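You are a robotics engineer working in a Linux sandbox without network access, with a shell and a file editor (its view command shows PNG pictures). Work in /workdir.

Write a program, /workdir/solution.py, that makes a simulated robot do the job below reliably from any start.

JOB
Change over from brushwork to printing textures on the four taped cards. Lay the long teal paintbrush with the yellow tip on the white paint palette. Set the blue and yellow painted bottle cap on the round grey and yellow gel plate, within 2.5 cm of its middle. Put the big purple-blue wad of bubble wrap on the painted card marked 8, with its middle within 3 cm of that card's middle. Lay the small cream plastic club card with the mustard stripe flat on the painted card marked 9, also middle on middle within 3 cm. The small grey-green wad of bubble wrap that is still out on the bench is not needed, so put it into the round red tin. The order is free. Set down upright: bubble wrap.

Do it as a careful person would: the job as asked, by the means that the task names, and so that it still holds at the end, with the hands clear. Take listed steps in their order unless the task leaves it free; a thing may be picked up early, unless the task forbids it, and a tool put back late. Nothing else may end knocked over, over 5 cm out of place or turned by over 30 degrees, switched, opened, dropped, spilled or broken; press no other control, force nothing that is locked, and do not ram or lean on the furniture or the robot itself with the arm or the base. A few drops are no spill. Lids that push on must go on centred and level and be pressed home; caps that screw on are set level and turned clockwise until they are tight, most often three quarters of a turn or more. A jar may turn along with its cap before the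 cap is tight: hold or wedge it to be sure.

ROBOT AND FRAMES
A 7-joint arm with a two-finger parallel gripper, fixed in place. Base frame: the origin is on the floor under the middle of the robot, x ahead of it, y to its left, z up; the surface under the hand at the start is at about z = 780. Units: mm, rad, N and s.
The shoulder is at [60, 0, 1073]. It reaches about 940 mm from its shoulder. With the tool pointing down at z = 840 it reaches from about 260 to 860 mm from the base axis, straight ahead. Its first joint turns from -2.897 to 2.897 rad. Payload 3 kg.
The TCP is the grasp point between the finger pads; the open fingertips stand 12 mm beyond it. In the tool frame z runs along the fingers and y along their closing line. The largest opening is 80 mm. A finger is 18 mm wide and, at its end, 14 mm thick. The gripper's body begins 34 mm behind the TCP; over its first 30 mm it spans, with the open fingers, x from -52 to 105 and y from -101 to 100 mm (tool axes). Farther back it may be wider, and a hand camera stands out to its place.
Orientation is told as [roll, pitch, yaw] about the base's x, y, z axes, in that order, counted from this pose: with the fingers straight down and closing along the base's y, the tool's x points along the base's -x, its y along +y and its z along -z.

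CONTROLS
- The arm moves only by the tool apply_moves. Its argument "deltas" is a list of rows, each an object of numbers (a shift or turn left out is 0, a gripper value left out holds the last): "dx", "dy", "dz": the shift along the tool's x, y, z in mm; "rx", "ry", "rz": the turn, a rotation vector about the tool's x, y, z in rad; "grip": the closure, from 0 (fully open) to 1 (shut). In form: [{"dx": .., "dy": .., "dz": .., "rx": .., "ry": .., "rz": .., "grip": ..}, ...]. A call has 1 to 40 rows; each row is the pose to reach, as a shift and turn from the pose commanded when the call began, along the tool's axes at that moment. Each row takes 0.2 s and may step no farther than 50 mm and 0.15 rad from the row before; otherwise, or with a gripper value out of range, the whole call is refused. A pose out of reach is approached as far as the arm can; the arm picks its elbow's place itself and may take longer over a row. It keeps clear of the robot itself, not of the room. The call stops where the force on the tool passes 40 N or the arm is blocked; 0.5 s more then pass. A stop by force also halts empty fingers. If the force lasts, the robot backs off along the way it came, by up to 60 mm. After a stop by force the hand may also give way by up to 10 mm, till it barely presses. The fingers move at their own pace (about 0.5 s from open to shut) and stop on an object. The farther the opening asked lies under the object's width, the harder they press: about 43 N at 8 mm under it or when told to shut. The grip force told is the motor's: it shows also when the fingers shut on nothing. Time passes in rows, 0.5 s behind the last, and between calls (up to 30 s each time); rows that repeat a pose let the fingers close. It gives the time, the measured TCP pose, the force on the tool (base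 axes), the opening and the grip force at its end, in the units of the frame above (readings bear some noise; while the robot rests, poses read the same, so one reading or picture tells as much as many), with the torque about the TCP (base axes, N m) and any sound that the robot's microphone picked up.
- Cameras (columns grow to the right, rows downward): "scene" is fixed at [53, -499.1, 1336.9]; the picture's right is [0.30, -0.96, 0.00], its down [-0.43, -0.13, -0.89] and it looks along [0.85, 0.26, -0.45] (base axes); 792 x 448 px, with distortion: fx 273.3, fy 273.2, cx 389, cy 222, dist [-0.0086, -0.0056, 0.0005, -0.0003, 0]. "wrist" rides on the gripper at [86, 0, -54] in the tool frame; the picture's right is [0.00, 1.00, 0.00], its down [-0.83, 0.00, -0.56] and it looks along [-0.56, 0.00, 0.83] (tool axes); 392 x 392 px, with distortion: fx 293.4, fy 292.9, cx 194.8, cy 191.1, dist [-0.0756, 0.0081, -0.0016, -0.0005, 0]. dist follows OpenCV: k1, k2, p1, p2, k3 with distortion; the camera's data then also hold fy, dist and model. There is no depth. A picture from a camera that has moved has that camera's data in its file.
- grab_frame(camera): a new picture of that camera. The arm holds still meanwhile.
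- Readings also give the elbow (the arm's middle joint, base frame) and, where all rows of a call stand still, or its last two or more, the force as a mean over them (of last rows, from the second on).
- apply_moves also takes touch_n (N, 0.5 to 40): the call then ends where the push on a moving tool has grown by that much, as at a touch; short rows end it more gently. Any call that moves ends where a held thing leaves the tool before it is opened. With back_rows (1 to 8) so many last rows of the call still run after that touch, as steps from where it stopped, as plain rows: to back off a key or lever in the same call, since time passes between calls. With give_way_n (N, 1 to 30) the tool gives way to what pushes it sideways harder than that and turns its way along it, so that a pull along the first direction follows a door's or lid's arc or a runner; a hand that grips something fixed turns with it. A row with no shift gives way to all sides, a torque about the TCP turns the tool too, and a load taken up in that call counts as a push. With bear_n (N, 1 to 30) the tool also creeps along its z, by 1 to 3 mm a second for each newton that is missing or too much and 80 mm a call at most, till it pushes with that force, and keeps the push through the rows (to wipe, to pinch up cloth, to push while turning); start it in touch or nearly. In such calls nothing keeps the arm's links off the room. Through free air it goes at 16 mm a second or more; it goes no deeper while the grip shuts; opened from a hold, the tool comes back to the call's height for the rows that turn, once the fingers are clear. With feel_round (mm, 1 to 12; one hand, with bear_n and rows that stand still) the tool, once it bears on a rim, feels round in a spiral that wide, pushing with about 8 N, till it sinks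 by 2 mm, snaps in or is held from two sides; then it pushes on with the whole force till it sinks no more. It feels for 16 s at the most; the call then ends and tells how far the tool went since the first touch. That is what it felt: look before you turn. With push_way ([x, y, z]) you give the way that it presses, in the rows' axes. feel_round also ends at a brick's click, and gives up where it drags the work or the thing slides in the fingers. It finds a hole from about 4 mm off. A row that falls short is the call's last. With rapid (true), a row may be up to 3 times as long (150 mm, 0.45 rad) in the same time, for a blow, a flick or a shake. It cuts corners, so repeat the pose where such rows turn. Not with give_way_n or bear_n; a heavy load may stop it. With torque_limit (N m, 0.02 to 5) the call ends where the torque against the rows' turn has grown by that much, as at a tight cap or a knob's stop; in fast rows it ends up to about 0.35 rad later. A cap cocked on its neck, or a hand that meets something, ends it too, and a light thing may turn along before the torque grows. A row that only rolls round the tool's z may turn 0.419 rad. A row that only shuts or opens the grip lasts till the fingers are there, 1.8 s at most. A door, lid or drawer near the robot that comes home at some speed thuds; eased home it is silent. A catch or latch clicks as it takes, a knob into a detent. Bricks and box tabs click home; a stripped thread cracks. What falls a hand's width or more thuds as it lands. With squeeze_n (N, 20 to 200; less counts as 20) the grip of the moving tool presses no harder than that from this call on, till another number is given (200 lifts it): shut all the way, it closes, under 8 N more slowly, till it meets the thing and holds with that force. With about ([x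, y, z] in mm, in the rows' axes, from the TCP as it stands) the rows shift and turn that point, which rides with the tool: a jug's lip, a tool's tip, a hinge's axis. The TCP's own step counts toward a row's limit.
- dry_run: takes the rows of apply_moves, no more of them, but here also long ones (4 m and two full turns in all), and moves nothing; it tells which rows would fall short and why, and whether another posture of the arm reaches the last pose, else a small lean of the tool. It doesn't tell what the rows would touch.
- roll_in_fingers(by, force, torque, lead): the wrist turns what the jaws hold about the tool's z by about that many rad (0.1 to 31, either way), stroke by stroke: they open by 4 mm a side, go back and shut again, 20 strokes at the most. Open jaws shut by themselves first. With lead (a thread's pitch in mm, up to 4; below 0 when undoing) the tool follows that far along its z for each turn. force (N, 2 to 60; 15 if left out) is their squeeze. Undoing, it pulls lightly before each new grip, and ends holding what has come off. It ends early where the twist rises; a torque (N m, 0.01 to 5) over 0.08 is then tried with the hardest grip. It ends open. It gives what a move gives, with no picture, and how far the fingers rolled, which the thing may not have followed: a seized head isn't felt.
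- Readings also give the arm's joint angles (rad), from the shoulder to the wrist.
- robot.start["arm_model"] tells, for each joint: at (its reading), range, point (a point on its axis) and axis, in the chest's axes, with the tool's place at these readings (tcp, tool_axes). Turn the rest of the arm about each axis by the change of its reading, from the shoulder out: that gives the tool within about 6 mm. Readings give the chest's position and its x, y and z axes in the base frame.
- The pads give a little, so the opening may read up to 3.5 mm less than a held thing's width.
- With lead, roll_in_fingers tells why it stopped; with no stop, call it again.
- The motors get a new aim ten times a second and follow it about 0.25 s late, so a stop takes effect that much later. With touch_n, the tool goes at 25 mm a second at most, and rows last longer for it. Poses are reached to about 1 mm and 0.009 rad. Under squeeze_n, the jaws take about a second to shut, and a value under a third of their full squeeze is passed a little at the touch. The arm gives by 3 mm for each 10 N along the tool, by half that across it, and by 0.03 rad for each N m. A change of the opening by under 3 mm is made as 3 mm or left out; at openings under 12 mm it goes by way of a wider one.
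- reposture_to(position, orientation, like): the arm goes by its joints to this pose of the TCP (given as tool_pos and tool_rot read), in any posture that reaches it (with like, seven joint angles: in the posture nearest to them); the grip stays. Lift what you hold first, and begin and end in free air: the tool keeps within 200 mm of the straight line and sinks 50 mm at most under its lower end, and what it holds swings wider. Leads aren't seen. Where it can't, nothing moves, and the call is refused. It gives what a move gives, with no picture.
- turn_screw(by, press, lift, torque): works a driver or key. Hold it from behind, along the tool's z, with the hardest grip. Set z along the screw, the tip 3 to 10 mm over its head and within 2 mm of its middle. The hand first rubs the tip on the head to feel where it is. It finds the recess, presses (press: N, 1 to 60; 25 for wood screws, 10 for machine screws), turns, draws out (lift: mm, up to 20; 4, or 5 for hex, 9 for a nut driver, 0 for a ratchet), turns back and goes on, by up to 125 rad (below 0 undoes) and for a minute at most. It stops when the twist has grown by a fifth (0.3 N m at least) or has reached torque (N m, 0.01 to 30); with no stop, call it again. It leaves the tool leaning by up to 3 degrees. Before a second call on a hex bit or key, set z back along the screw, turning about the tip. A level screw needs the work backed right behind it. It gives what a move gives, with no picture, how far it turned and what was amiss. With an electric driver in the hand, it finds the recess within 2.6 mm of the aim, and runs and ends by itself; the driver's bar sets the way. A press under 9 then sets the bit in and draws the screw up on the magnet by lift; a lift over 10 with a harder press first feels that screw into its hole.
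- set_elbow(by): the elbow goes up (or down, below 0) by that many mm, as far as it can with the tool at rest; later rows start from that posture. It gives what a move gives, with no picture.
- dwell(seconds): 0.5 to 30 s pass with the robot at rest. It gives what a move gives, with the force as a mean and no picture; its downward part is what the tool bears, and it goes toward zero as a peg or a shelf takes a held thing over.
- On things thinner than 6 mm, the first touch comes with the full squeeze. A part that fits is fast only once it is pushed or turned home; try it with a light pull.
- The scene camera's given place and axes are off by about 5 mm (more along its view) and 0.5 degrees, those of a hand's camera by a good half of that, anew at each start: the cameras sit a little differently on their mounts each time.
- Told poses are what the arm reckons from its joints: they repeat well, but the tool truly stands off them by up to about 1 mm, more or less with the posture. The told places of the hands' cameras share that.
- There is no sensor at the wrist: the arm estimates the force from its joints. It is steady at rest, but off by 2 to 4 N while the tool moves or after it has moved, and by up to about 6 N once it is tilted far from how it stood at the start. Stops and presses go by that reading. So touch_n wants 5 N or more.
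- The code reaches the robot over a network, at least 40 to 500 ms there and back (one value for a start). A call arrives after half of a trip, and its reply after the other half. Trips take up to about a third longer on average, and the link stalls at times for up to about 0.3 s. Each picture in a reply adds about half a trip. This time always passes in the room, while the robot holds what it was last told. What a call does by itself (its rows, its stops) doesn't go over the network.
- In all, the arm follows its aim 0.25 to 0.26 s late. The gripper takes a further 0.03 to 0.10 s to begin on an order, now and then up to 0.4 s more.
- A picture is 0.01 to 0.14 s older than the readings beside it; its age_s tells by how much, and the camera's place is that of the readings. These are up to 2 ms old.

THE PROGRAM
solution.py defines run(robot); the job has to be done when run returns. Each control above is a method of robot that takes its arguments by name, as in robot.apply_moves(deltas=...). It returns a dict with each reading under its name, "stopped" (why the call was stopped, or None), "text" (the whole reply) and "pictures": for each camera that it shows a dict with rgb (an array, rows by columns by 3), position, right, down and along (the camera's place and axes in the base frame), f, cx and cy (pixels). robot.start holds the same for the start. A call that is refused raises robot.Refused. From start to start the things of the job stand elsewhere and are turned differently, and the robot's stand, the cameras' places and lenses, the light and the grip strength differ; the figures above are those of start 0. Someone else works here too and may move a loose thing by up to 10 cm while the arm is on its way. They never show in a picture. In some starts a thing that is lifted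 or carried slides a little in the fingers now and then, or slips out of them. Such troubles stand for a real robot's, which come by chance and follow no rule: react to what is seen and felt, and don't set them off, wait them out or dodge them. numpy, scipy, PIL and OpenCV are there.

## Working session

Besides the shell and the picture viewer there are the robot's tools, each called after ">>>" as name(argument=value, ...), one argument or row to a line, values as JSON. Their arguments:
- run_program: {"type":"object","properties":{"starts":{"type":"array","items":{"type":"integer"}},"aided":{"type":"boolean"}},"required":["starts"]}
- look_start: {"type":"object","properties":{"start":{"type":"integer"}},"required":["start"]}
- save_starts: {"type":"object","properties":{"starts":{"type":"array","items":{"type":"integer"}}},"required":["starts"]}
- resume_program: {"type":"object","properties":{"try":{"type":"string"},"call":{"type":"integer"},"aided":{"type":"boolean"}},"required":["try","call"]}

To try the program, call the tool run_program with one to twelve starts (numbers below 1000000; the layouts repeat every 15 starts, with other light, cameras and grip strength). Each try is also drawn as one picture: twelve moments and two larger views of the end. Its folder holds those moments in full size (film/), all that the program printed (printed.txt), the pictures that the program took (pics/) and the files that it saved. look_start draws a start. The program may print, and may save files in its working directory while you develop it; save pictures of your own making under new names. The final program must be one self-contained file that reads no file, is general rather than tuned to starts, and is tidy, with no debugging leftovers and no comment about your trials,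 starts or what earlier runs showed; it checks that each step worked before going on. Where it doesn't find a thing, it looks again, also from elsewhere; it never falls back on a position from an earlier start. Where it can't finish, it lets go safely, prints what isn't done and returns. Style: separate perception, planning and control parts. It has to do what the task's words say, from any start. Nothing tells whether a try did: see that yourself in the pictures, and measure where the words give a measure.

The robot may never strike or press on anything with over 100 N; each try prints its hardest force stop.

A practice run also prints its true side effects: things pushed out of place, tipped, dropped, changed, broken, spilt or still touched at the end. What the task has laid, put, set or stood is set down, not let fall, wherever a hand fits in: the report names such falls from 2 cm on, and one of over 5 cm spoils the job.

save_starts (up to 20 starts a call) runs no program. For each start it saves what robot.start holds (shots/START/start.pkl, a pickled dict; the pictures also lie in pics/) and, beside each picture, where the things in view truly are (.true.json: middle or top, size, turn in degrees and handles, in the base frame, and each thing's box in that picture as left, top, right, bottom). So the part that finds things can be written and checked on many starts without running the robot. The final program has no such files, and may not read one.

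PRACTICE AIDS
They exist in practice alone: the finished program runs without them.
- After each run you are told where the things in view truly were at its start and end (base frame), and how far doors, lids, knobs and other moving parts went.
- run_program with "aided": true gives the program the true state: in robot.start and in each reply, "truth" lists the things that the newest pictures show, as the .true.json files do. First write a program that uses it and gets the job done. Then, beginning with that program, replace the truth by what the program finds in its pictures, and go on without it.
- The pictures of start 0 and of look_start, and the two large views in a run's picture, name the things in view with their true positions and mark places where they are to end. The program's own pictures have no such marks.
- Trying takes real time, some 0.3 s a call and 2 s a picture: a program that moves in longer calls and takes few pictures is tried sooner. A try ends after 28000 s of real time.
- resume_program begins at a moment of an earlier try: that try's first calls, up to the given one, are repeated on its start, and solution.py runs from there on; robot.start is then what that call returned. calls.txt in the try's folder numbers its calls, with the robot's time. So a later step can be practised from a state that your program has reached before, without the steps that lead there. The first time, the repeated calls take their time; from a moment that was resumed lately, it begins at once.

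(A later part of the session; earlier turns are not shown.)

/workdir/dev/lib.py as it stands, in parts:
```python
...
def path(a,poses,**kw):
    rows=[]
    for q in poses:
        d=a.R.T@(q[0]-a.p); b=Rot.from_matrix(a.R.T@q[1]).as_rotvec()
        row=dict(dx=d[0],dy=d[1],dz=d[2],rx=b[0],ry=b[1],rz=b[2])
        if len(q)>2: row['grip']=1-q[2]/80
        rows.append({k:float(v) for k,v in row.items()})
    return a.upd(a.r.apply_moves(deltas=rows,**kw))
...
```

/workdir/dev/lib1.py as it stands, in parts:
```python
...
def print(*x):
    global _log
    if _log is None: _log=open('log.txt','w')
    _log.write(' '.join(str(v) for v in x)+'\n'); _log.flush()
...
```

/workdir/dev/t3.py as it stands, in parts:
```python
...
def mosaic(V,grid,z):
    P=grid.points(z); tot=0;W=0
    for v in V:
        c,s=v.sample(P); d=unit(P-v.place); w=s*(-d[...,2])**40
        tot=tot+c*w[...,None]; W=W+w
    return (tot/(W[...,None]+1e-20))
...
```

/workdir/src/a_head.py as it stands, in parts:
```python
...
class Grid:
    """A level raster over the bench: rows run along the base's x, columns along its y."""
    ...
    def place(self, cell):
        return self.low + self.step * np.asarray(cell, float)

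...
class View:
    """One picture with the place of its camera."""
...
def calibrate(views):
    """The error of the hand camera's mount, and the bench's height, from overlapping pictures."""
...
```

```bash
cd /workdir; cat dev/t4.py dev/t6.py dev/t3.py dev/tab.py dev/mont.py; python3 dev/tab.py
```

```text
import sys,pickle,time,glob
exec(open('src/a_head.py').read())
sys.path.insert(0,'dev'); from mont import mont
from t3 import mosaic
def prep(view):
    K=np.array([[view.focal[0],0,view.centre[0]],[0,view.focal[1],view.centre[1]],[0,0,1]])
    img=np.log(cv2.GaussianBlur(view.rgb,(0,0),0.8)+12)
    hp=img-cv2.GaussianBlur(img,(0,0),4)
    return cv2.undistort(np.dstack([hp,view.clear.astype(np.float32)]),K,view.lens),K
def depth(ref,others,level):
    im0,K0=prep(ref); O=[prep(o) for o in others]
    zs=np.concatenate([np.arange(-4,60,4),np.arange(60,200,2.5)])
    box=lambda x: cv2.GaussianBlur(x,(0,0),2.2)
    a=im0[...,:3]; ea=box(np.einsum('ijk,ijk->ij',a,a))+0.015**2
    sc=[]
    for z in zs:
        def Hm(v,K): return K@v.axes.T@np.column_stack([[1,0,0],[0,1,0],np.array([0,0,level+z])-v.place])
        s=[]
        for o,(im,K) in zip(others,O):
            w=cv2.warpPerspective(im,Hm(o,K)@np.linalg.inv(Hm(ref,K0)),im0.shape[1::-1],flags=cv2.INTER_LINEAR|cv2.WARP_INVERSE_MAP)
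            b=w[...,:3]; s.append((w[...,3]>0.99)*box(np.einsum('ijk,ijk->ij',a,b))/np.sqrt(ea*(box(np.einsum('ijk,ijk->ij',b,b))+0.015**2)))
        s=np.sort(s,0); sc.append(s[1:].mean(0))
    sc=np.array(sc); zi=zs[sc.argmax(0)]; best=sc.max(0)
    rival=np.where(np.abs(zs[:,None,None]-zi)>20,sc,-1).max(0)
    return zi,best,rival,K0,im0[...,3]>0.99
S=pickle.load(open('runs/008_start0/shots.pkl','rb')); V=[View(s['pic'],s['w']) for s in S[:15]]; print(calibrate(V)[0])
ims=[]
for k in (0,5,10):
    t=time.time(); ref=V[k+4]; z,b,r,K,cl=depth(ref,V[k:k+4],781); print(time.time()-t)
    ok=(b>0.6)&(b>r+0.1)&cl
    col=cv2.applyColorMap(np.clip(z*1.3,0,255).astype(np.uint8),cv2.COLORMAP_TURBO); col[~ok]=0
    v,u=np.nonzero(ok); rays=np.column_stack([u,v,np.ones(len(u))])@np.linalg.inv(K).T@ref.axes.T
    P=ref.place+rays*((781+z[ok]-ref.place[2])/rays[:,2])[:,None]
    g=Grid.around(ref.place,260,2.); H=np.zeros(g.shape); c=np.round(g.cell(P)).astype(int); m=((c>=0)&(c<g.shape)).all(1); np.maximum.at(H,tuple(c[m].T),z[ok][m])
    ims+=[ref.rgb[...,::-1].astype(np.uint8),col,cv2.resize(cv2.applyColorMap(np.clip(H*1.3,0,255).astype(np.uint8),cv2.COLORMAP_TURBO)[::-1,::-1].copy(),(392,392),interpolation=cv2.INTER_NEAREST)]
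    if k==0:
        m=(np.abs(P[:,:2]-[790,365])<[90,55]).all(1)&(P[:,2]>830); Q=P[m]
        for x in range(700,860,10):
            q=Q[(Q[:,0]>=x)&(Q[:,0]<x+10)]
            if len(q): print(x,len(q),np.percentile(q[:,1],[2,98]).round(),np.percentile(q[:,2],[50,95]).round())
mont(ims,3,1.15)
from lib import *
import builtins,itertools; print=builtins.print
st=pickle.load(open('../shots/0/start.pkl','rb')); k=Kinematics(st)
B=[((-19,19),(-101,101),(-55,-34)),((-28,28),(-102,102),(-112,-55)),((-52,-28),(-18,18),(-85,-44)),((72,113),(-16,16),(-85,-45)),((25,75),(-8,8),(-100,-68)),((0,70),(-70,0),(-140,-104)),((-45,45),(-45,45),(-200,-104))]
pts=np.vstack([np.array(list(itertools.product(*[np.linspace(a,b,int((b-a)/9)+2) for a,b in bx]))) for bx in B])
def clear(P):
    def cyl(c,r,h): return np.hypot(np.maximum(np.linalg.norm(P[...,:2]-c,axis=-1)-r,0),np.maximum(P[...,2]-h,0))
    def box(lo,hi): return np.linalg.norm(np.maximum(np.maximum(np.array(lo)-P,P-np.array(hi)),0),axis=-1)
    d=np.stack([cyl([753,373],37,906),box([788,353,0],[828,368,888]),cyl([950,233],14,900),cyl([885,330],45,808),box([603,190,0],[747,304,794]),np.maximum(P[...,2]-782,0)])
    return d.min(-1)
for name,sh in dict(s3=[50,50],s9=[50,-50],s4=[0,100],s0=[0,0],s7=[-50,150]).items():
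  for maxoff,rolls in ((0,[0]),(12,[0]),(16,[0]),(12,[-8,0,8])):
    C=[(y,p,r,o) for y in range(-180,180,8) for p in range(-28,37,4) for r in rolls for o in ([0] if not maxoff else range(200,320,30))]
    Rs=np.array([hand(D(y),D(p),D(r)) for y,p,r,o in C]); ps=np.array([[824+maxoff*np.cos(D(o)),265+maxoff*np.sin(D(o)),803] for y,p,r,o in C])
    q,room=k.inverse(ps+[*sh,0],Rs); ok=np.nonzero(room>0.1)[0]
    d=np.array([clear(pts@Rs[i].T+ps[i]) for i in ok]); sc=np.minimum(d[:,:3].min(1),d[:,3:].min(1)*2); i=sc.argmax()
    print(name,maxoff,rolls,C[ok[i]],room[ok[i]].round(2),d[i].round())
import sys,pickle,time,glob
exec(open('src/a_head.py').read())
sys.path.insert(0,'dev'); from mont import mont
def flat(view):
    K=np.array([[view.focal[0],0,view.centre[0]],[0,view.focal[1],view.centre[1]],[0,0,1]])
    K2=K.copy(); K2[:2,:2]*=0.5; K2[:2,2]=110
    img=np.log(cv2.GaussianBlur(view.rgb,(0,0),1.0)+12)
    hp=img-cv2.GaussianBlur(img,(0,0),5)
    mx,my=cv2.initUndistortRectifyMap(K,view.lens,None,K2,(220,220),cv2.CV_32FC1)
    clear=cv2.erode(view.clear,np.ones((9,9),np.uint8),borderValue=0).astype(np.float32)
    return cv2.remap(np.dstack([hp*clear[...,None],clear]),mx,my,cv2.INTER_LINEAR),K2
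def heights(V,grid,level):
    F=[flat(v) for v in V]
    zs=np.concatenate([np.arange(0,24,4),np.arange(24,200,6)])
    sc=[]
    box=lambda x: cv2.GaussianBlur(x,(0,0),1.6)
    for z in zs:
        tot=np.zeros(grid.shape+(3,),np.float32); own=np.zeros(grid.shape,np.float32); n=own.copy()
        for v,(im,K) in zip(V,F):
            H=K@v.axes.T@np.column_stack([[0,grid.step,0],[grid.step,0,0],np.array([*grid.low,level+z])-v.place])
            w=cv2.warpPerspective(im,H,grid.shape[::-1],flags=cv2.INTER_LINEAR|cv2.WARP_INVERSE_MAP)
            seen=w[...,3]>0.99; c=w[...,:3]
            e=np.einsum('ijk,ijk->ij',c,c); g=seen/np.sqrt(box(e)+0.04**2)
            tot+=c*g[...,None]; own+=e*g*g; n+=seen
        sc.append(np.where(n>=3,box((np.einsum('ijk,ijk->ij',tot,tot)-own)/np.maximum(n*(n-1),6)),0))
    sc=np.array(sc)
    return zs[sc.argmax(0)],sc.max(0),sc[0]
def mosaic(V,grid,z):
    P=grid.points(z); tot=0;W=0
    for v in V:
        c,s=v.sample(P); d=unit(P-v.place); w=s*(-d[...,2])**40
        tot=tot+c*w[...,None]; W=W+w
    return (tot/(W[...,None]+1e-20))
if __name__=='__main__':
  ims=[]
  for f in sorted(glob.glob('runs/007*/survey.pkl')):
    S=pickle.load(open(f,'rb')); V=[View(s['pic']) for s in S]; calibrate(V)
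    g=Grid([150,-350],[1020,700],3.); t=time.time(); h,s,s0=heights(V,g,781); print(time.time()-t)
    ok=(s>0.5)&(s>s0+0.15)
    col=cv2.applyColorMap(np.clip(h*1.3,0,255).astype(np.uint8),cv2.COLORMAP_TURBO); col[~ok]=0
    ims+=[mosaic(V,g,781)[...,::-1].astype(np.uint8),col,(np.clip(s,0,1)*255).astype(np.uint8)]
  mont([i[::-1,::-1].copy() for i in ims],3,1.6)
import pickle, json, numpy as np
T={}
for s in range(15):
    d=pickle.load(open(f'shots/{s}/start.pkl','rb'))
    th={}
    for c in ('scene','wrist'):
        for t in json.load(open(f'shots/{s}/pics/000_{c}.true.json'))['things']:
            th[t['name']]=t
    T[s]=th
    print(s,d['tool_pos'],d['tool_rot'],d['chest position'],d['pictures']['scene']['position'],d['pictures']['scene']['along'],d['pictures']['scene']['f'],d['pictures']['wrist']['f'],d['pictures']['scene']['rgb'].shape,d['pictures']['wrist']['rgb'].shape)
names=[]
for s in T:
    for n in T[s]:
        if n not in names: names.append(n)
for n in names:
    print(n)
    for s in T:
        t=T[s].get(n)
        if t: print('  ',s,t.get('centre',t.get('top')),t.get('size'),t.get('yaw'),t.get('tilt'),t.get('foot_top_z'))
import sys, cv2, numpy as np, glob
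def mont(ims,cols,scale=1.0,out='view/m.png'):
    ims=[cv2.resize(i,None,fx=scale,fy=scale,interpolation=cv2.INTER_CUBIC if scale>1 else cv2.INTER_AREA) if scale!=1 else i for i in ims]
    ims=[cv2.cvtColor(i,cv2.COLOR_GRAY2BGR) if i.ndim==2 else i for i in ims]
    h=max(i.shape[0] for i in ims); w=max(i.shape[1] for i in ims)
    rows=(len(ims)+cols-1)//cols
    M=np.zeros((rows*h,cols*w,3),np.uint8)
    for k,i in enumerate(ims):
        M[k//cols*h:k//cols*h+i.shape[0],k%cols*w:k%cols*w+i.shape[1]]=i
    cv2.imwrite(out,M)
if __name__=='__main__':
    ims=[]
    for f in sys.argv[3:]:
        i=cv2.imread(f); cv2.putText(i,f.split('/')[-1][:-4],(2,12),0,0.4,(255,255,255)); ims.append(i)
    mont(ims,int(sys.argv[1]),float(sys.argv[2]))
0 [336.6, 392.2, 1084.6] [0.0, -0.002, 0.0] [0.0, -0.0, 1073.1] [  53.  -499.1 1336.9] [ 0.8527  0.2646 -0.4505] 273.3 293.4 (448, 792, 3) (392, 392, 3)
1 [426.3, 131.2, 1137.7] [0.0, 0.0, -0.004] [-0.1, -0.2, 1072.9] [  53.2  499.5 1336.3] [ 0.812  -0.1479 -0.5646] 285.7 293.4 (448, 792, 3) (392, 392, 3)
2 [413.2, -8.7, 1097.9] [0.0, 0.002, -0.002] [-0.0, -0.0, 1073.0] [  50.5  647.4 1336.1] [ 0.1329 -0.7381 -0.6615] 273.3 293.4 (448, 792, 3) (392, 392, 3)
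3 [348.6, 187.9, 1173.1] [0.0, 0.0, -0.004] [0.1, 0.2, 1073.2] [  50.9  647.5 1496. ] [ 0.2518 -0.6934 -0.6751] 376.0 293.4 (448, 792, 3) (392, 392, 3)
4 [416.8, -129.7, 1165.0] [0.0, 0.0, 0.0] [0.0, 0.2, 1072.9] [  51.6  498.  1496. ] [ 0.4478 -0.5494 -0.7054] 335.0 293.4 (448, 792, 3) (392, 392, 3)
5 [497.9, 255.7, 1143.4] [0.0, 0.0, 0.0] [0.1, 0.1, 1073.0] [ 402.2 -498.6 1496.1] [ 0.6205  0.4052 -0.6714] 295.5 293.4 (448, 792, 3) (392, 392, 3)
6 [214.0, 408.5, 1136.1] [0.0, 0.0, 0.0] [-0.0, -0.1, 1072.8] [ 219.8 -497.2 1496.3] [-0.0499  0.7807 -0.6229] 372.5 293.4 (448, 792, 3) (392, 392, 3)
7 [414.6, 230.3, 1081.8] [0.0, 0.002, 0.0] [-0.1, -0.1, 1073.0] [ 402.   648.6 1335.9] [ 0.5615 -0.3993 -0.7248] 273.3 293.4 (448, 792, 3) (392, 392, 3)
8 [355.8, 282.4, 1149.0] [0.0, 0.0, 0.0] [-0.0, -0.1, 1073.1] [ 222.1  648.4 1336.1] [ 0.5913 -0.4709 -0.6547] 308.9 293.4 (448, 792, 3) (392, 392, 3)
9 [361.2, -128.4, 1113.4] [0.0, 0.0, 0.002] [0.1, 0.0, 1073.0] [ 400.7  646.8 1336.9] [ 0.1793 -0.8811 -0.4375] 375.8 293.4 (448, 792, 3) (392, 392, 3)
10 [399.8, 32.8, 1121.6] [0.0, 0.0, 0.0] [0.1, 0.2, 1072.9] [ 221.7  647.2 1496.9] [ 0.4736 -0.7663 -0.4341] 311.3 293.4 (448, 792, 3) (392, 392, 3)
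11 [440.7, 271.7, 1089.2] [0.0, 0.0, -0.002] [-0.1, 0.0, 1072.9] [  52.4 -498.9 1496.1] [ 0.67    0.3238 -0.668 ] 305.2 293.4 (448, 792, 3) (392, 392, 3)
12 [398.3, 101.6, 1097.3] [0.0, -0.002, 0.0] [-0.1, -0.1, 1073.0] [ 401.2  648.1 1495.7] [ 0.3287 -0.547  -0.7699] 311.3 293.4 (448, 792, 3) (392, 392, 3)
13 [489.4, 269.6, 1140.0] [0.0, 0.0, 0.0] [0.2, 0.1, 1072.9] [  52.5  499.  1336.1] [ 0.6994 -0.278  -0.6585] 308.2 293.4 (448, 792, 3) (392, 392, 3)
14 [409.1, 260.4, 1119.1] [0.002, 0.002, -0.002] [0.0, -0.0, 1073.0] [  51.6  497.9 1336.2] [ 0.4608 -0.6161 -0.6388] 315.2 293.4 (448, 792, 3) (392, 392, 3)
round paintbrush
   0 [682.0, 92.0, 787.0] [200.0, 8.0, 8.0] 75.0 1 [780.0, 793.0]
   1 [632.0, 92.0, 787.0] [200.0, 8.0, 8.0] 75.0 1 [780.0, 793.0]
   2 [632.0, 242.0, 787.0] [200.0, 8.0, 8.0] 75.0 1 [780.0, 793.0]
   3 [732.0, 142.0, 787.0] [200.0, 8.0, 8.0] 75.0 1 [780.0, 793.0]
   4 [682.0, 192.0, 787.0] [200.0, 8.0, 8.0] 75.0 1 [780.0, 793.0]
   5 [682.0, 92.0, 787.0] [200.0, 8.0, 8.0] 75.0 1 [780.0, 793.0]
   6 [632.0, 242.0, 787.0] [200.0, 8.0, 8.0] 75.0 1 [780.0, 793.0]
   7 [632.0, 242.0, 787.0] [200.0, 8.0, 8.0] 75.0 1 [780.0, 793.0]
   8 [682.0, 192.0, 787.0] [200.0, 8.0, 8.0] 75.0 1 [780.0, 793.0]
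   9 [732.0, 42.0, 787.0] [200.0, 8.0, 8.0] 75.0 1 [780.0, 793.0]
   10 [732.0, 42.0, 787.0] [200.0, 8.0, 8.0] 75.0 1 [780.0, 793.0]
   11 [682.0, 192.0, 787.0] [200.0, 8.0, 8.0] 75.0 1 [780.0, 793.0]
   12 [682.0, 92.0, 787.0] [200.0, 8.0, 8.0] 75.0 1 [780.0, 793.0]
   13 [632.0, 92.0, 787.0] [200.0, 8.0, 8.0] 75.0 1 [780.0, 793.0]
   14 [682.0, 192.0, 787.0] [200.0, 8.0, 8.0] 75.0 1 [780.0, 793.0]
paint palette
   0 [675.0, 247.0, 788.0] [114.0, 144.0, 12.0] -89.0 0 [782.0, 794.0]
   1 [625.0, 246.0, 788.0] [114.0, 144.0, 12.0] -89.0 0 [782.0, 794.0]
   2 [625.0, 397.0, 788.0] [114.0, 144.0, 12.0] -89.0 0 [782.0, 794.0]
   3 [725.0, 297.0, 788.0] [114.0, 144.0, 12.0] -89.0 0 [782.0, 794.0]
   4 [675.0, 346.0, 788.0] [114.0, 144.0, 12.0] -89.0 0 [782.0, 794.0]
   5 [675.0, 247.0, 788.0] [114.0, 144.0, 12.0] -89.0 0 [782.0, 794.0]
   6 [625.0, 396.0, 788.0] [114.0, 144.0, 12.0] -89.0 0 [782.0, 794.0]
   7 [625.0, 396.0, 788.0] [114.0, 144.0, 12.0] -89.0 0 [782.0, 794.0]
   8 [675.0, 346.0, 788.0] [114.0, 144.0, 12.0] -89.0 0 [782.0, 794.0]
   9 [725.0, 196.0, 788.0] [114.0, 144.0, 12.0] -89.0 0 [782.0, 794.0]
   10 [725.0, 196.0, 788.0] [114.0, 144.0, 12.0] -89.0 0 [782.0, 794.0]
   11 [675.0, 346.0, 788.0] [114.0, 144.0, 12.0] -89.0 0 [782.0, 794.0]
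   12 [675.0, 247.0, 788.0] [114.0, 144.0, 12.0] -89.0 0 [782.0, 794.0]
   13 [625.0, 247.0, 788.0] [114.0, 144.0, 12.0] -89.0 0 [782.0, 794.0]
   14 [675.0, 346.0, 788.0] [114.0, 144.0, 12.0] -89.0 0 [782.0, 794.0]
large painted bottle cap
   0 [449.0, 432.0, 784.0] [31.0, 31.0, 9.0] -19.0 0 [780.0, 789.0]
   1 [242.0, 239.0, 784.0] [31.0, 31.0, 9.0] 38.0 0 [780.0, 789.0]
   2 [258.0, 220.0, 784.0] [31.0, 31.0, 9.0] -160.0 0 [780.0, 789.0]
   3 [429.0, 357.0, 784.0] [31.0, 31.0, 9.0] 125.0 0 [780.0, 789.0]
   4 [315.0, 234.0, 784.0] [31.0, 31.0, 9.0] -174.0 0 [780.0, 789.0]
   5 [388.0, 75.0, 784.0] [31.0, 31.0, 9.0] -82.0 0 [780.0, 789.0]
   6 [309.0, 536.0, 784.0] [31.0, 31.0, 9.0] 149.0 0 [780.0, 789.0]
   7 [364.0, 501.0, 784.0] [31.0, 31.0, 9.0] -18.0 0 [780.0, 789.0]
   8 [361.0, 383.0, 784.0] [31.0, 31.0, 9.0] -153.0 0 [780.0, 789.0]
   9 [377.0, 206.0, 784.0] [31.0, 31.0, 9.0] 141.0 0 [780.0, 789.0]
   10 [332.0, 199.0, 784.0] [31.0, 31.0, 9.0] -145.0 0 [780.0, 789.0]
   11 [378.0, 128.0, 784.0] [31.0, 31.0, 9.0] 141.0 0 [780.0, 789.0]
   12 [327.0, 222.0, 784.0] [31.0, 31.0, 9.0] 148.0 0 [780.0, 789.0]
   13 [358.0, 426.0, 784.0] [31.0, 31.0, 9.0] -177.0 0 [780.0, 789.0]
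   14 [409.0, 168.0, 784.0] [31.0, 31.0, 9.0] 94.0 0 [780.0, 789.0]
round gel plate
   0 [824.0, 265.0, 784.0] [76.0, 76.0, 5.0] -90.0 0 [782.0, 787.0]
   1 [774.0, 265.0, 784.0] [76.0, 76.0, 5.0] -90.0 0 [782.0, 787.0]
   2 [774.0, 415.0, 784.0] [76.0, 76.0, 5.0] -90.0 0 [782.0, 787.0]
   3 [874.0, 315.0, 784.0] [76.0, 76.0, 5.0] -90.0 0 [782.0, 787.0]
   4 [824.0, 365.0, 784.0] [76.0, 76.0, 5.0] -90.0 0 [782.0, 787.0]
   5 [824.0, 265.0, 784.0] [76.0, 76.0, 5.0] -90.0 0 [782.0, 787.0]
   6 [774.0, 415.0, 784.0] [76.0, 76.0, 5.0] -90.0 0 [782.0, 787.0]
   7 [774.0, 415.0, 784.0] [76.0, 76.0, 5.0] -90.0 0 [782.0, 787.0]
   8 [824.0, 365.0, 784.0] [76.0, 76.0, 5.0] -90.0 0 [782.0, 787.0]
   9 [874.0, 215.0, 784.0] [76.0, 76.0, 5.0] -90.0 0 [782.0, 787.0]
   10 [874.0, 215.0, 784.0] [76.0, 76.0, 5.0] -90.0 0 [782.0, 787.0]
   11 [824.0, 365.0, 784.0] [76.0, 76.0, 5.0] -90.0 0 [782.0, 787.0]
   12 [824.0, 265.0, 784.0] [76.0, 76.0, 5.0] -90.0 0 [782.0, 787.0]
   13 [774.0, 265.0, 784.0] [76.0, 76.0, 5.0] -90.0 0 [782.0, 787.0]
   14 [824.0, 365.0, 784.0] [76.0, 76.0, 5.0] -90.0 0 [782.0, 787.0]
blue bubble wrap wad
   0 [470.0, 161.0, 823.0] [70.0, 66.0, 86.0] -89.0 0 [780.0, 866.0]
   1 [365.0, 288.0, 823.0] [70.0, 66.0, 86.0] 137.0 0 [780.0, 866.0]
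   2 [382.0, 167.0, 823.0] [70.0, 66.0, 86.0] -3.0 0 [780.0, 866.0]
   3 [329.0, 130.0, 823.0] [70.0, 66.0, 86.0] 117.0 0 [780.0, 866.0]
   4 [531.0, 230.0, 823.0] [70.0, 66.0, 86.0] 175.0 0 [780.0, 866.0]
   5 [428.0, 163.0, 823.0] [70.0, 66.0, 86.0] -88.0 0 [780.0, 866.0]
   6 [440.0, 286.0, 823.0] [70.0, 66.0, 86.0] 46.0 0 [780.0, 866.0]
   7 [458.0, 301.0, 823.0] [70.0, 66.0, 86.0] -36.0 0 [780.0, 866.0]
   8 [524.0, 297.0, 823.0] [70.0, 66.0, 86.0] -168.0 0 [780.0, 866.0]
   9 [577.0, 127.0, 823.0] [70.0, 66.0, 86.0] -165.0 0 [780.0, 866.0]
   10 [530.0, -121.0, 823.0] [70.0, 66.0, 86.0] 171.0 0 [780.0, 866.0]
   11 [509.0, 274.0, 823.0] [70.0, 66.0, 86.0] 21.0 0 [780.0, 866.0]
   12 [524.0, 143.0, 823.0] [70.0, 66.0, 86.0] 158.0 0 [780.0, 866.0]
   13 [404.0, -13.0, 823.0] [70.0, 66.0, 86.0] 138.0 0 [780.0, 866.0]
   14 [412.0, 366.0, 823.0] [70.0, 66.0, 86.0] -114.0 0 [780.0, 866.0]
number 8 card
   0 [825.0, 93.0, 782.0] [120.0, 72.0] -90.0 None None
   1 [775.0, 93.0, 782.0] [120.0, 72.0] -90.0 None None
   2 [775.0, 243.0, 782.0] [120.0, 72.0] -90.0 None None
   3 [875.0, 143.0, 782.0] [120.0, 72.0] -90.0 None None
   4 [825.0, 193.0, 782.0] [120.0, 72.0] -90.0 None None
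   5 [825.0, 93.0, 782.0] [120.0, 72.0] -90.0 None None
   6 [775.0, 243.0, 782.0] [120.0, 72.0] -90.0 None None
   7 [775.0, 243.0, 782.0] [120.0, 72.0] -90.0 None None
   8 [825.0, 193.0, 782.0] [120.0, 72.0] -90.0 None None
   9 [875.0, 43.0, 782.0] [120.0, 72.0] -90.0 None None
   10 [875.0, 43.0, 782.0] [120.0, 72.0] -90.0 None None
   11 [825.0, 193.0, 782.0] [120.0, 72.0] -90.0 None None
   12 [825.0, 93.0, 782.0] [120.0, 72.0] -90.0 None None
   13 [775.0, 93.0, 782.0] [120.0, 72.0] -90.0 None None
   14 [825.0, 193.0, 782.0] [120.0, 72.0] -90.0 None None
green bubble wrap wad
   0 [413.0, 322.0, 817.0] [34.0, 40.0, 74.0] 20.0 0 [780.0, 854.0]
   1 [324.0, 482.0, 817.0] [34.0, 40.0, 74.0] -35.0 0 [780.0, 854.0]
   2 [208.0, 596.0, 817.0] [34.0, 40.0, 74.0] -168.0 0 [780.0, 854.0]
   3 [505.0, 506.0, 817.0] [34.0, 40.0, 74.0] 141.0 0 [780.0, 854.0]
   4 [337.0, 448.0, 817.0] [34.0, 40.0, 74.0] 84.0 0 [780.0, 854.0]
   5 [338.0, 375.0, 817.0] [34.0, 40.0, 74.0] -140.0 0 [780.0, 854.0]
   6 [346.0, 424.0, 817.0] [34.0, 40.0, 74.0] 128.0 0 [780.0, 854.0]
   7 [227.0, 312.0, 817.0] [34.0, 40.0, 74.0] -39.0 0 [780.0, 854.0]
   8 [304.0, 283.0, 817.0] [34.0, 40.0, 74.0] -18.0 0 [780.0, 854.0]
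   9 [495.0, 148.0, 817.0] [34.0, 40.0, 74.0] 105.0 0 [780.0, 854.0]
   10 [423.0, 231.0, 817.0] [34.0, 40.0, 74.0] -95.0 0 [780.0, 854.0]
   11 [260.0, 417.0, 817.0] [34.0, 40.0, 74.0] -171.0 0 [780.0, 854.0]
   12 [303.0, 430.0, 817.0] [34.0, 40.0, 74.0] 130.0 0 [780.0, 854.0]
   13 [217.0, 268.0, 817.0] [34.0, 40.0, 74.0] 114.0 0 [780.0, 854.0]
   14 [457.0, 582.0, 817.0] [34.0, 40.0, 74.0] -31.0 0 [780.0, 854.0]
red scrap tin
   0 [416.0, -172.0, 819.0] [141.0, 141.0, 78.0] -18.0 0 [780.0, 858.0]
   1 [387.0, -238.0, 819.0] [141.0, 141.0, 78.0] -121.0 0 [780.0, 858.0]
   2 [341.0, -103.0, 819.0] [141.0, 141.0, 78.0] 178.0 0 [780.0, 858.0]
   3 [386.0, -90.0, 819.0] [141.0, 141.0, 78.0] 83.0 0 [780.0, 858.0]
   4 [327.0, 67.0, 819.0] [141.0, 141.0, 78.0] -144.0 0 [780.0, 858.0]
   5 [485.0, -193.0, 819.0] [141.0, 141.0, 78.0] -166.0 0 [780.0, 858.0]
   6 [403.0, -83.0, 819.0] [141.0, 141.0, 78.0] -54.0 0 [780.0, 858.0]
   7 [298.0, 137.0, 819.0] [141.0, 141.0, 78.0] 94.0 0 [780.0, 858.0]
   8 [422.0, -3.0, 819.0] [141.0, 141.0, 78.0] 58.0 0 [780.0, 858.0]
   9 [405.0, -256.0, 819.0] [141.0, 141.0, 78.0] 7.0 0 [780.0, 858.0]
   10 [362.0, -204.0, 819.0] [141.0, 141.0, 78.0] -132.0 0 [780.0, 858.0]
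   11 [379.0, -170.0, 819.0] [141.0, 141.0, 78.0] -148.0 0 [780.0, 858.0]
   12 [425.0, -84.0, 819.0] [141.0, 141.0, 78.0] -118.0 0 [780.0, 858.0]
   13 [380.0, -201.0, 819.0] [141.0, 141.0, 78.0] -120.0 0 [780.0, 858.0]
   14 [423.0, -24.0, 819.0] [141.0, 141.0, 78.0] -79.0 0 [780.0, 858.0]
plastic club card
   0 [380.0, 137.0, 797.0] [86.0, 54.0, 1.0] -90.0 0 [796.0, 797.0]
   1 [330.0, 137.0, 797.0] [86.0, 54.0, 1.0] -90.0 0 [796.0, 797.0]
   2 [330.0, 287.0, 797.0] [86.0, 54.0, 1.0] -90.0 0 [796.0, 797.0]
   3 [430.0, 187.0, 797.0] [86.0, 54.0, 1.0] -90.0 0 [796.0, 797.0]
   4 [380.0, 237.0, 797.0] [86.0, 54.0, 1.0] -90.0 0 [796.0, 797.0]
   5 [367.0, 139.0, 797.0] [86.0, 54.0, 1.0] -83.0 0 [796.0, 797.0]
   6 [330.0, 287.0, 797.0] [86.0, 54.0, 1.0] -90.0 0 [796.0, 797.0]
   7 [330.0, 287.0, 797.0] [86.0, 54.0, 1.0] -90.0 0 [796.0, 797.0]
   8 [380.0, 237.0, 797.0] [86.0, 54.0, 1.0] -90.0 0 [796.0, 797.0]
   9 [430.0, 87.0, 797.0] [86.0, 54.0, 1.0] -90.0 0 [796.0, 797.0]
   10 [430.0, 87.0, 797.0] [86.0, 54.0, 1.0] -90.0 0 [796.0, 797.0]
   11 [380.0, 237.0, 797.0] [86.0, 54.0, 1.0] -90.0 0 [796.0, 797.0]
   12 [380.0, 137.0, 797.0] [86.0, 54.0, 1.0] -90.0 0 [796.0, 797.0]
   13 [330.0, 137.0, 797.0] [86.0, 54.0, 1.0] -90.0 0 [796.0, 797.0]
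   14 [380.0, 237.0, 797.0] [86.0, 54.0, 1.0] -90.0 0 [796.0, 797.0]
number 9 card
   0 [728.0, -62.0, 782.0] [120.0, 72.0] -90.0 None None
   1 [678.0, -62.0, 782.0] [120.0, 72.0] -90.0 None None
   2 [678.0, 88.0, 782.0] [120.0, 72.0] -90.0 None None
   3 [778.0, -12.0, 782.0] [120.0, 72.0] -90.0 None None
   4 [728.0, 38.0, 782.0] [120.0, 72.0] -90.0 None None
   5 [728.0, -62.0, 782.0] [120.0, 72.0] -90.0 None None
   6 [678.0, 88.0, 782.0] [120.0, 72.0] -90.0 None None
   7 [678.0, 88.0, 782.0] [120.0, 72.0] -90.0 None None
   8 [728.0, 38.0, 782.0] [120.0, 72.0] -90.0 None None
   9 [778.0, -112.0, 782.0] [120.0, 72.0] -90.0 None None
   10 [778.0, -112.0, 782.0] [120.0, 72.0] -90.0 None None
   11 [728.0, 38.0, 782.0] [120.0, 72.0] -90.0 None None
   12 [728.0, -62.0, 782.0] [120.0, 72.0] -90.0 None None
   13 [678.0, -62.0, 782.0] [120.0, 72.0] -90.0 None None
   14 [728.0, 38.0, 782.0] [120.0, 72.0] -90.0 None None
black marker
   0 [553.0, 302.0, 788.0] [135.0, 15.0, 15.0] -137.0 0 [779.0, 796.0]
   1 [503.0, 302.0, 788.0] [135.0, 15.0, 15.0] -137.0 0 [779.0, 796.0]
   5 [553.0, 302.0, 788.0] [135.0, 15.0, 15.0] -137.0 0 [779.0, 796.0]
   7 [503.0, 452.0, 788.0] [135.0, 15.0, 15.0] -137.0 0 [779.0, 796.0]
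   8 [553.0, 402.0, 788.0] [135.0, 15.0, 15.0] -137.0 0 [779.0, 796.0]
   10 [603.0, 252.0, 788.0] [135.0, 15.0, 15.0] -137.0 0 [779.0, 796.0]
   11 [553.0, 402.0, 788.0] [135.0, 15.0, 15.0] -137.0 0 [779.0, 796.0]
   12 [553.0, 302.0, 788.0] [135.0, 15.0, 15.0] -137.0 0 [779.0, 796.0]
   13 [503.0, 302.0, 788.0] [135.0, 15.0, 15.0] -137.0 0 [779.0, 796.0]
   14 [553.0, 402.0, 788.0] [135.0, 15.0, 15.0] -137.0 0 [779.0, 796.0]
black ink pad lid
   0 [593.0, 476.0, 794.0] [92.0, 64.0, 11.0] -138.0 0 [789.0, 800.0]
ochre paint tube cap
   0 [613.0, 360.0, 799.0] [36.0, 36.0, 16.0] 118.0 81 [778.0, 820.0]
   1 [563.0, 360.0, 799.0] [36.0, 36.0, 16.0] 118.0 81 [778.0, 820.0]
   5 [613.0, 360.0, 799.0] [36.0, 36.0, 16.0] 118.0 81 [778.0, 820.0]
   11 [613.0, 460.0, 799.0] [36.0, 36.0, 16.0] 118.0 81 [778.0, 820.0]
   13 [563.0, 360.0, 799.0] [36.0, 36.0, 16.0] 118.0 81 [778.0, 820.0]
   14 [613.0, 460.0, 799.0] [36.0, 36.0, 16.0] 118.0 81 [778.0, 820.0]
white paper scrap
   0 [604.0, 404.0, 780.0] None None None None
   5 [604.0, 404.0, 780.0] None None None None
   11 [604.0, 504.0, 780.0] None None None None
   13 [554.0, 404.0, 780.0] None None None None
black ink pad
   0 [593.0, 476.0, 787.0] [92.0, 64.0, 14.0] -138.0 0 [780.0, 794.0]
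punch button
   0 [662.0, 443.0, 808.0] None None None None
   13 [612.0, 443.0, 808.0] None None None None
pliers handle
   1 [437.0, 82.0, 784.0] None None None None
   2 [436.0, 237.0, 784.0] None None None None
   3 [537.0, 132.0, 784.0] None None None None
   5 [493.0, 86.0, 784.0] None None None None
   7 [437.0, 232.0, 784.0] None None None None
   8 [487.0, 182.0, 784.0] None None None None
   9 [537.0, 32.0, 784.0] None None None None
   10 [537.0, 32.0, 784.0] None None None None
   11 [487.0, 182.0, 784.0] None None None None
   12 [487.0, 82.0, 784.0] None None None None
   14 [482.0, 188.0, 784.0] None None None None
teal pliers
   1 [421.0, 67.0, 784.0] [28.0, 9.0, 111.0] -105.0 91 [779.0, 789.0]
   2 [421.0, 220.0, 784.0] [28.0, 9.0, 111.0] -104.0 91 [779.0, 789.0]
   3 [521.0, 117.0, 784.0] [28.0, 9.0, 111.0] -105.0 91 [779.0, 789.0]
   7 [421.0, 217.0, 784.0] [28.0, 9.0, 111.0] -105.0 91 [779.0, 789.0]
   8 [471.0, 167.0, 784.0] [28.0, 9.0, 111.0] -105.0 91 [779.0, 789.0]
   9 [521.0, 17.0, 784.0] [28.0, 9.0, 111.0] -105.0 91 [779.0, 789.0]
   10 [521.0, 17.0, 784.0] [28.0, 9.0, 111.0] -105.0 91 [779.0, 789.0]
   11 [471.0, 167.0, 784.0] [28.0, 9.0, 111.0] -105.0 91 [779.0, 789.0]
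   12 [471.0, 67.0, 784.0] [28.0, 9.0, 111.0] -105.0 91 [779.0, 789.0]
   14 [467.0, 170.0, 784.0] [28.0, 9.0, 111.0] -107.0 91 [779.0, 789.0]
bottom tape strip
   1 [638.0, 13.0, 783.0] [360.0, 39.0, 0.0] -90.0 0 [782.0, 784.0]
   2 [638.0, 163.0, 783.0] [360.0, 39.0, 0.0] -90.0 0 [782.0, 784.0]
   7 [638.0, 163.0, 783.0] [360.0, 39.0, 0.0] -90.0 0 [782.0, 784.0]
   12 [688.0, 13.0, 783.0] [360.0, 39.0, 0.0] -90.0 0 [782.0, 784.0]
purple stencil
   2 [288.0, -115.0, 845.0] [128.0, 68.0, 2.0] -166.0 72 [784.0, 907.0]
   3 [379.0, -36.0, 845.0] [128.0, 68.0, 2.0] 99.0 72 [784.0, 907.0]
   4 [292.0, 25.0, 845.0] [128.0, 68.0, 2.0] -128.0 72 [784.0, 907.0]
   7 [280.0, 188.0, 845.0] [128.0, 68.0, 2.0] 111.0 72 [784.0, 907.0]
   8 [438.0, 49.0, 845.0] [128.0, 68.0, 2.0] 75.0 72 [784.0, 907.0]
   9 [455.0, -236.0, 845.0] [128.0, 68.0, 2.0] 23.0 72 [784.0, 907.0]
   10 [337.0, -252.0, 845.0] [128.0, 68.0, 2.0] -115.0 72 [784.0, 907.0]
   12 [413.0, -137.0, 845.0] [128.0, 68.0, 2.0] -101.0 72 [784.0, 907.0]
   14 [446.0, -73.0, 845.0] [128.0, 68.0, 2.0] -63.0 72 [784.0, 907.0]
grey bubble wrap wad
   2 [344.0, -145.0, 821.0] [56.0, 40.0, 74.0] -177.0 0 [784.0, 858.0]
   4 [355.0, 35.0, 821.0] [56.0, 40.0, 74.0] -139.0 0 [784.0, 858.0]
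   7 [257.0, 129.0, 821.0] [56.0, 40.0, 74.0] 100.0 0 [784.0, 858.0]
   8 [384.0, 15.0, 821.0] [56.0, 40.0, 74.0] 64.0 0 [784.0, 858.0]
   9 [396.0, -215.0, 821.0] [56.0, 40.0, 74.0] 12.0 0 [784.0, 858.0]
   10 [396.0, -229.0, 821.0] [56.0, 40.0, 74.0] -126.0 0 [784.0, 858.0]
   12 [464.0, -100.0, 821.0] [56.0, 40.0, 74.0] -112.0 0 [784.0, 858.0]
   14 [463.0, -12.0, 821.0] [56.0, 40.0, 74.0] -74.0 0 [784.0, 858.0]
water mister pump
   2 [786.0, -59.0, 915.0] None None None None
washi tape roll
   5 [380.0, 150.0, 788.0] [42.0, 42.0, 16.0] -90.0 0 [780.0, 796.0]
   9 [430.0, 100.0, 788.0] [42.0, 42.0, 16.0] -90.0 0 [780.0, 796.0]
ochre paint tube
   5 [657.0, 384.0, 791.0] [54.0, 36.0, 103.0] 118.0 81 [762.0, 820.0]
   11 [657.0, 484.0, 791.0] [54.0, 36.0, 103.0] 118.0 81 [762.0, 820.0]
   13 [607.0, 384.0, 791.0] [54.0, 36.0, 103.0] 118.0 81 [762.0, 820.0]
water mug
   13 [721.0, 368.0, 843.0] [115.0, 75.0, 126.0] -10.0 0 [780.0, 906.0]
```

View /workdir/start0/pics/000_scene.png

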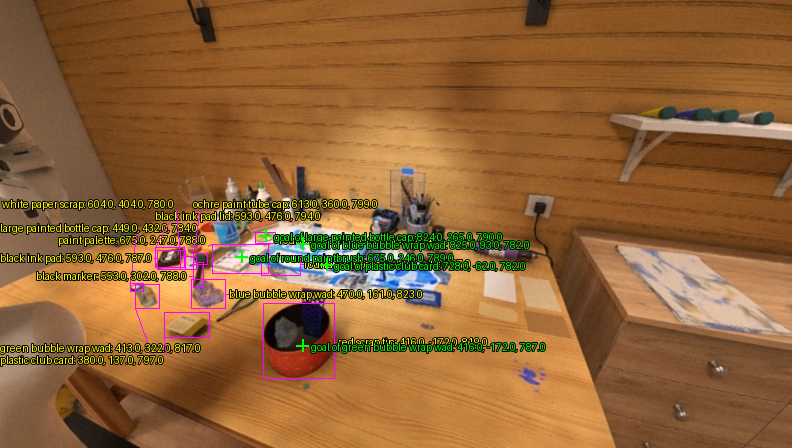

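```bash
cd /workdir; cat > dev/t7.py <<'E'
import sys,pickle,time,glob
exec(open('src/a_head.py').read())
sys.path.insert(0,'dev'); from mont import mont
from t3 import mosaic
S=pickle.load(open('runs/007_start5/survey.pkl','rb')); V=[View(s['pic']) for s in S]; print(calibrate(V)[0])
for s,v in zip(S,V): print(s['tag'],v.place.round(),v.axes[:,2].round(2))
g=Grid([130,-380],[1050,720],1.); m=mosaic(V,g,781)[...,::-1].astype(np.uint8)[::-1,::-1].copy()
cv2.imwrite('view/m.png',m)
E
python3 dev/t7.py; cat dev/e4.py
```

```text
[ 1.53151243e+00  2.95877483e+00 -2.09956401e+00 -2.39037095e-04
  1.27372922e-03  4.16722890e-04]
 [ 335. -199. 1201.] [ 0.  0. -1.]
 [3.350e+02 1.000e+00 1.201e+03] [ 0. -0. -1.]
 [ 335.  201. 1201.] [ 0. -0. -1.]
 [ 336.  400. 1201.] [ 0.  0. -1.]
 [ 336.  579. 1201.] [-0. -0. -1.]
 [ 505.  420. 1201.] [ 0.  0. -1.]
 [ 505.  210. 1201.] [ 0.  0. -1.]
 [ 5.050e+02 -1.000e+00  1.202e+03] [ 0.  0. -1.]
 [ 506. -200. 1202.] [ 0. -0. -1.]
 [ 486.    0. 1148.] [ 0.56  0.   -0.83]
 [ 485.  301. 1148.] [ 0.56  0.   -0.83]
 [ 657.  451. 1201.] [-0. -0. -1.]
 [ 657.  252. 1201.] [-0. -0. -1.]
 [ 657.   50. 1202.] [-0.  0. -1.]
 [ 657. -149. 1202.] [-0. -0. -1.]
 [ 807.   -2. 1202.] [-0. -0. -1.]
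 [ 806.  198. 1202.] [-0.   -0.01 -1.  ]
 [ 808.  395. 1201.] [-0. -0. -1.]
def run(robot):
    a=Arm(robot); kin=Kinematics(robot.start)
    for y in (-200,0,200,400,580): view(a,kin,[330,y,780],420,range(-60,61,10))
    for y in (420,210,0,-200): view(a,kin,[500,y,780],420,range(-60,61,10))
    for y in (0,300): view(a,kin,[730,y,780],440,[0],[0])
    for y in (450,250,50,-150): view(a,kin,[660,y,780],420,range(140,230,10))
    for y in (0,200,400): view(a,kin,[810,y,780],420,range(140,230,10))
    a.save('survey.pkl')
```

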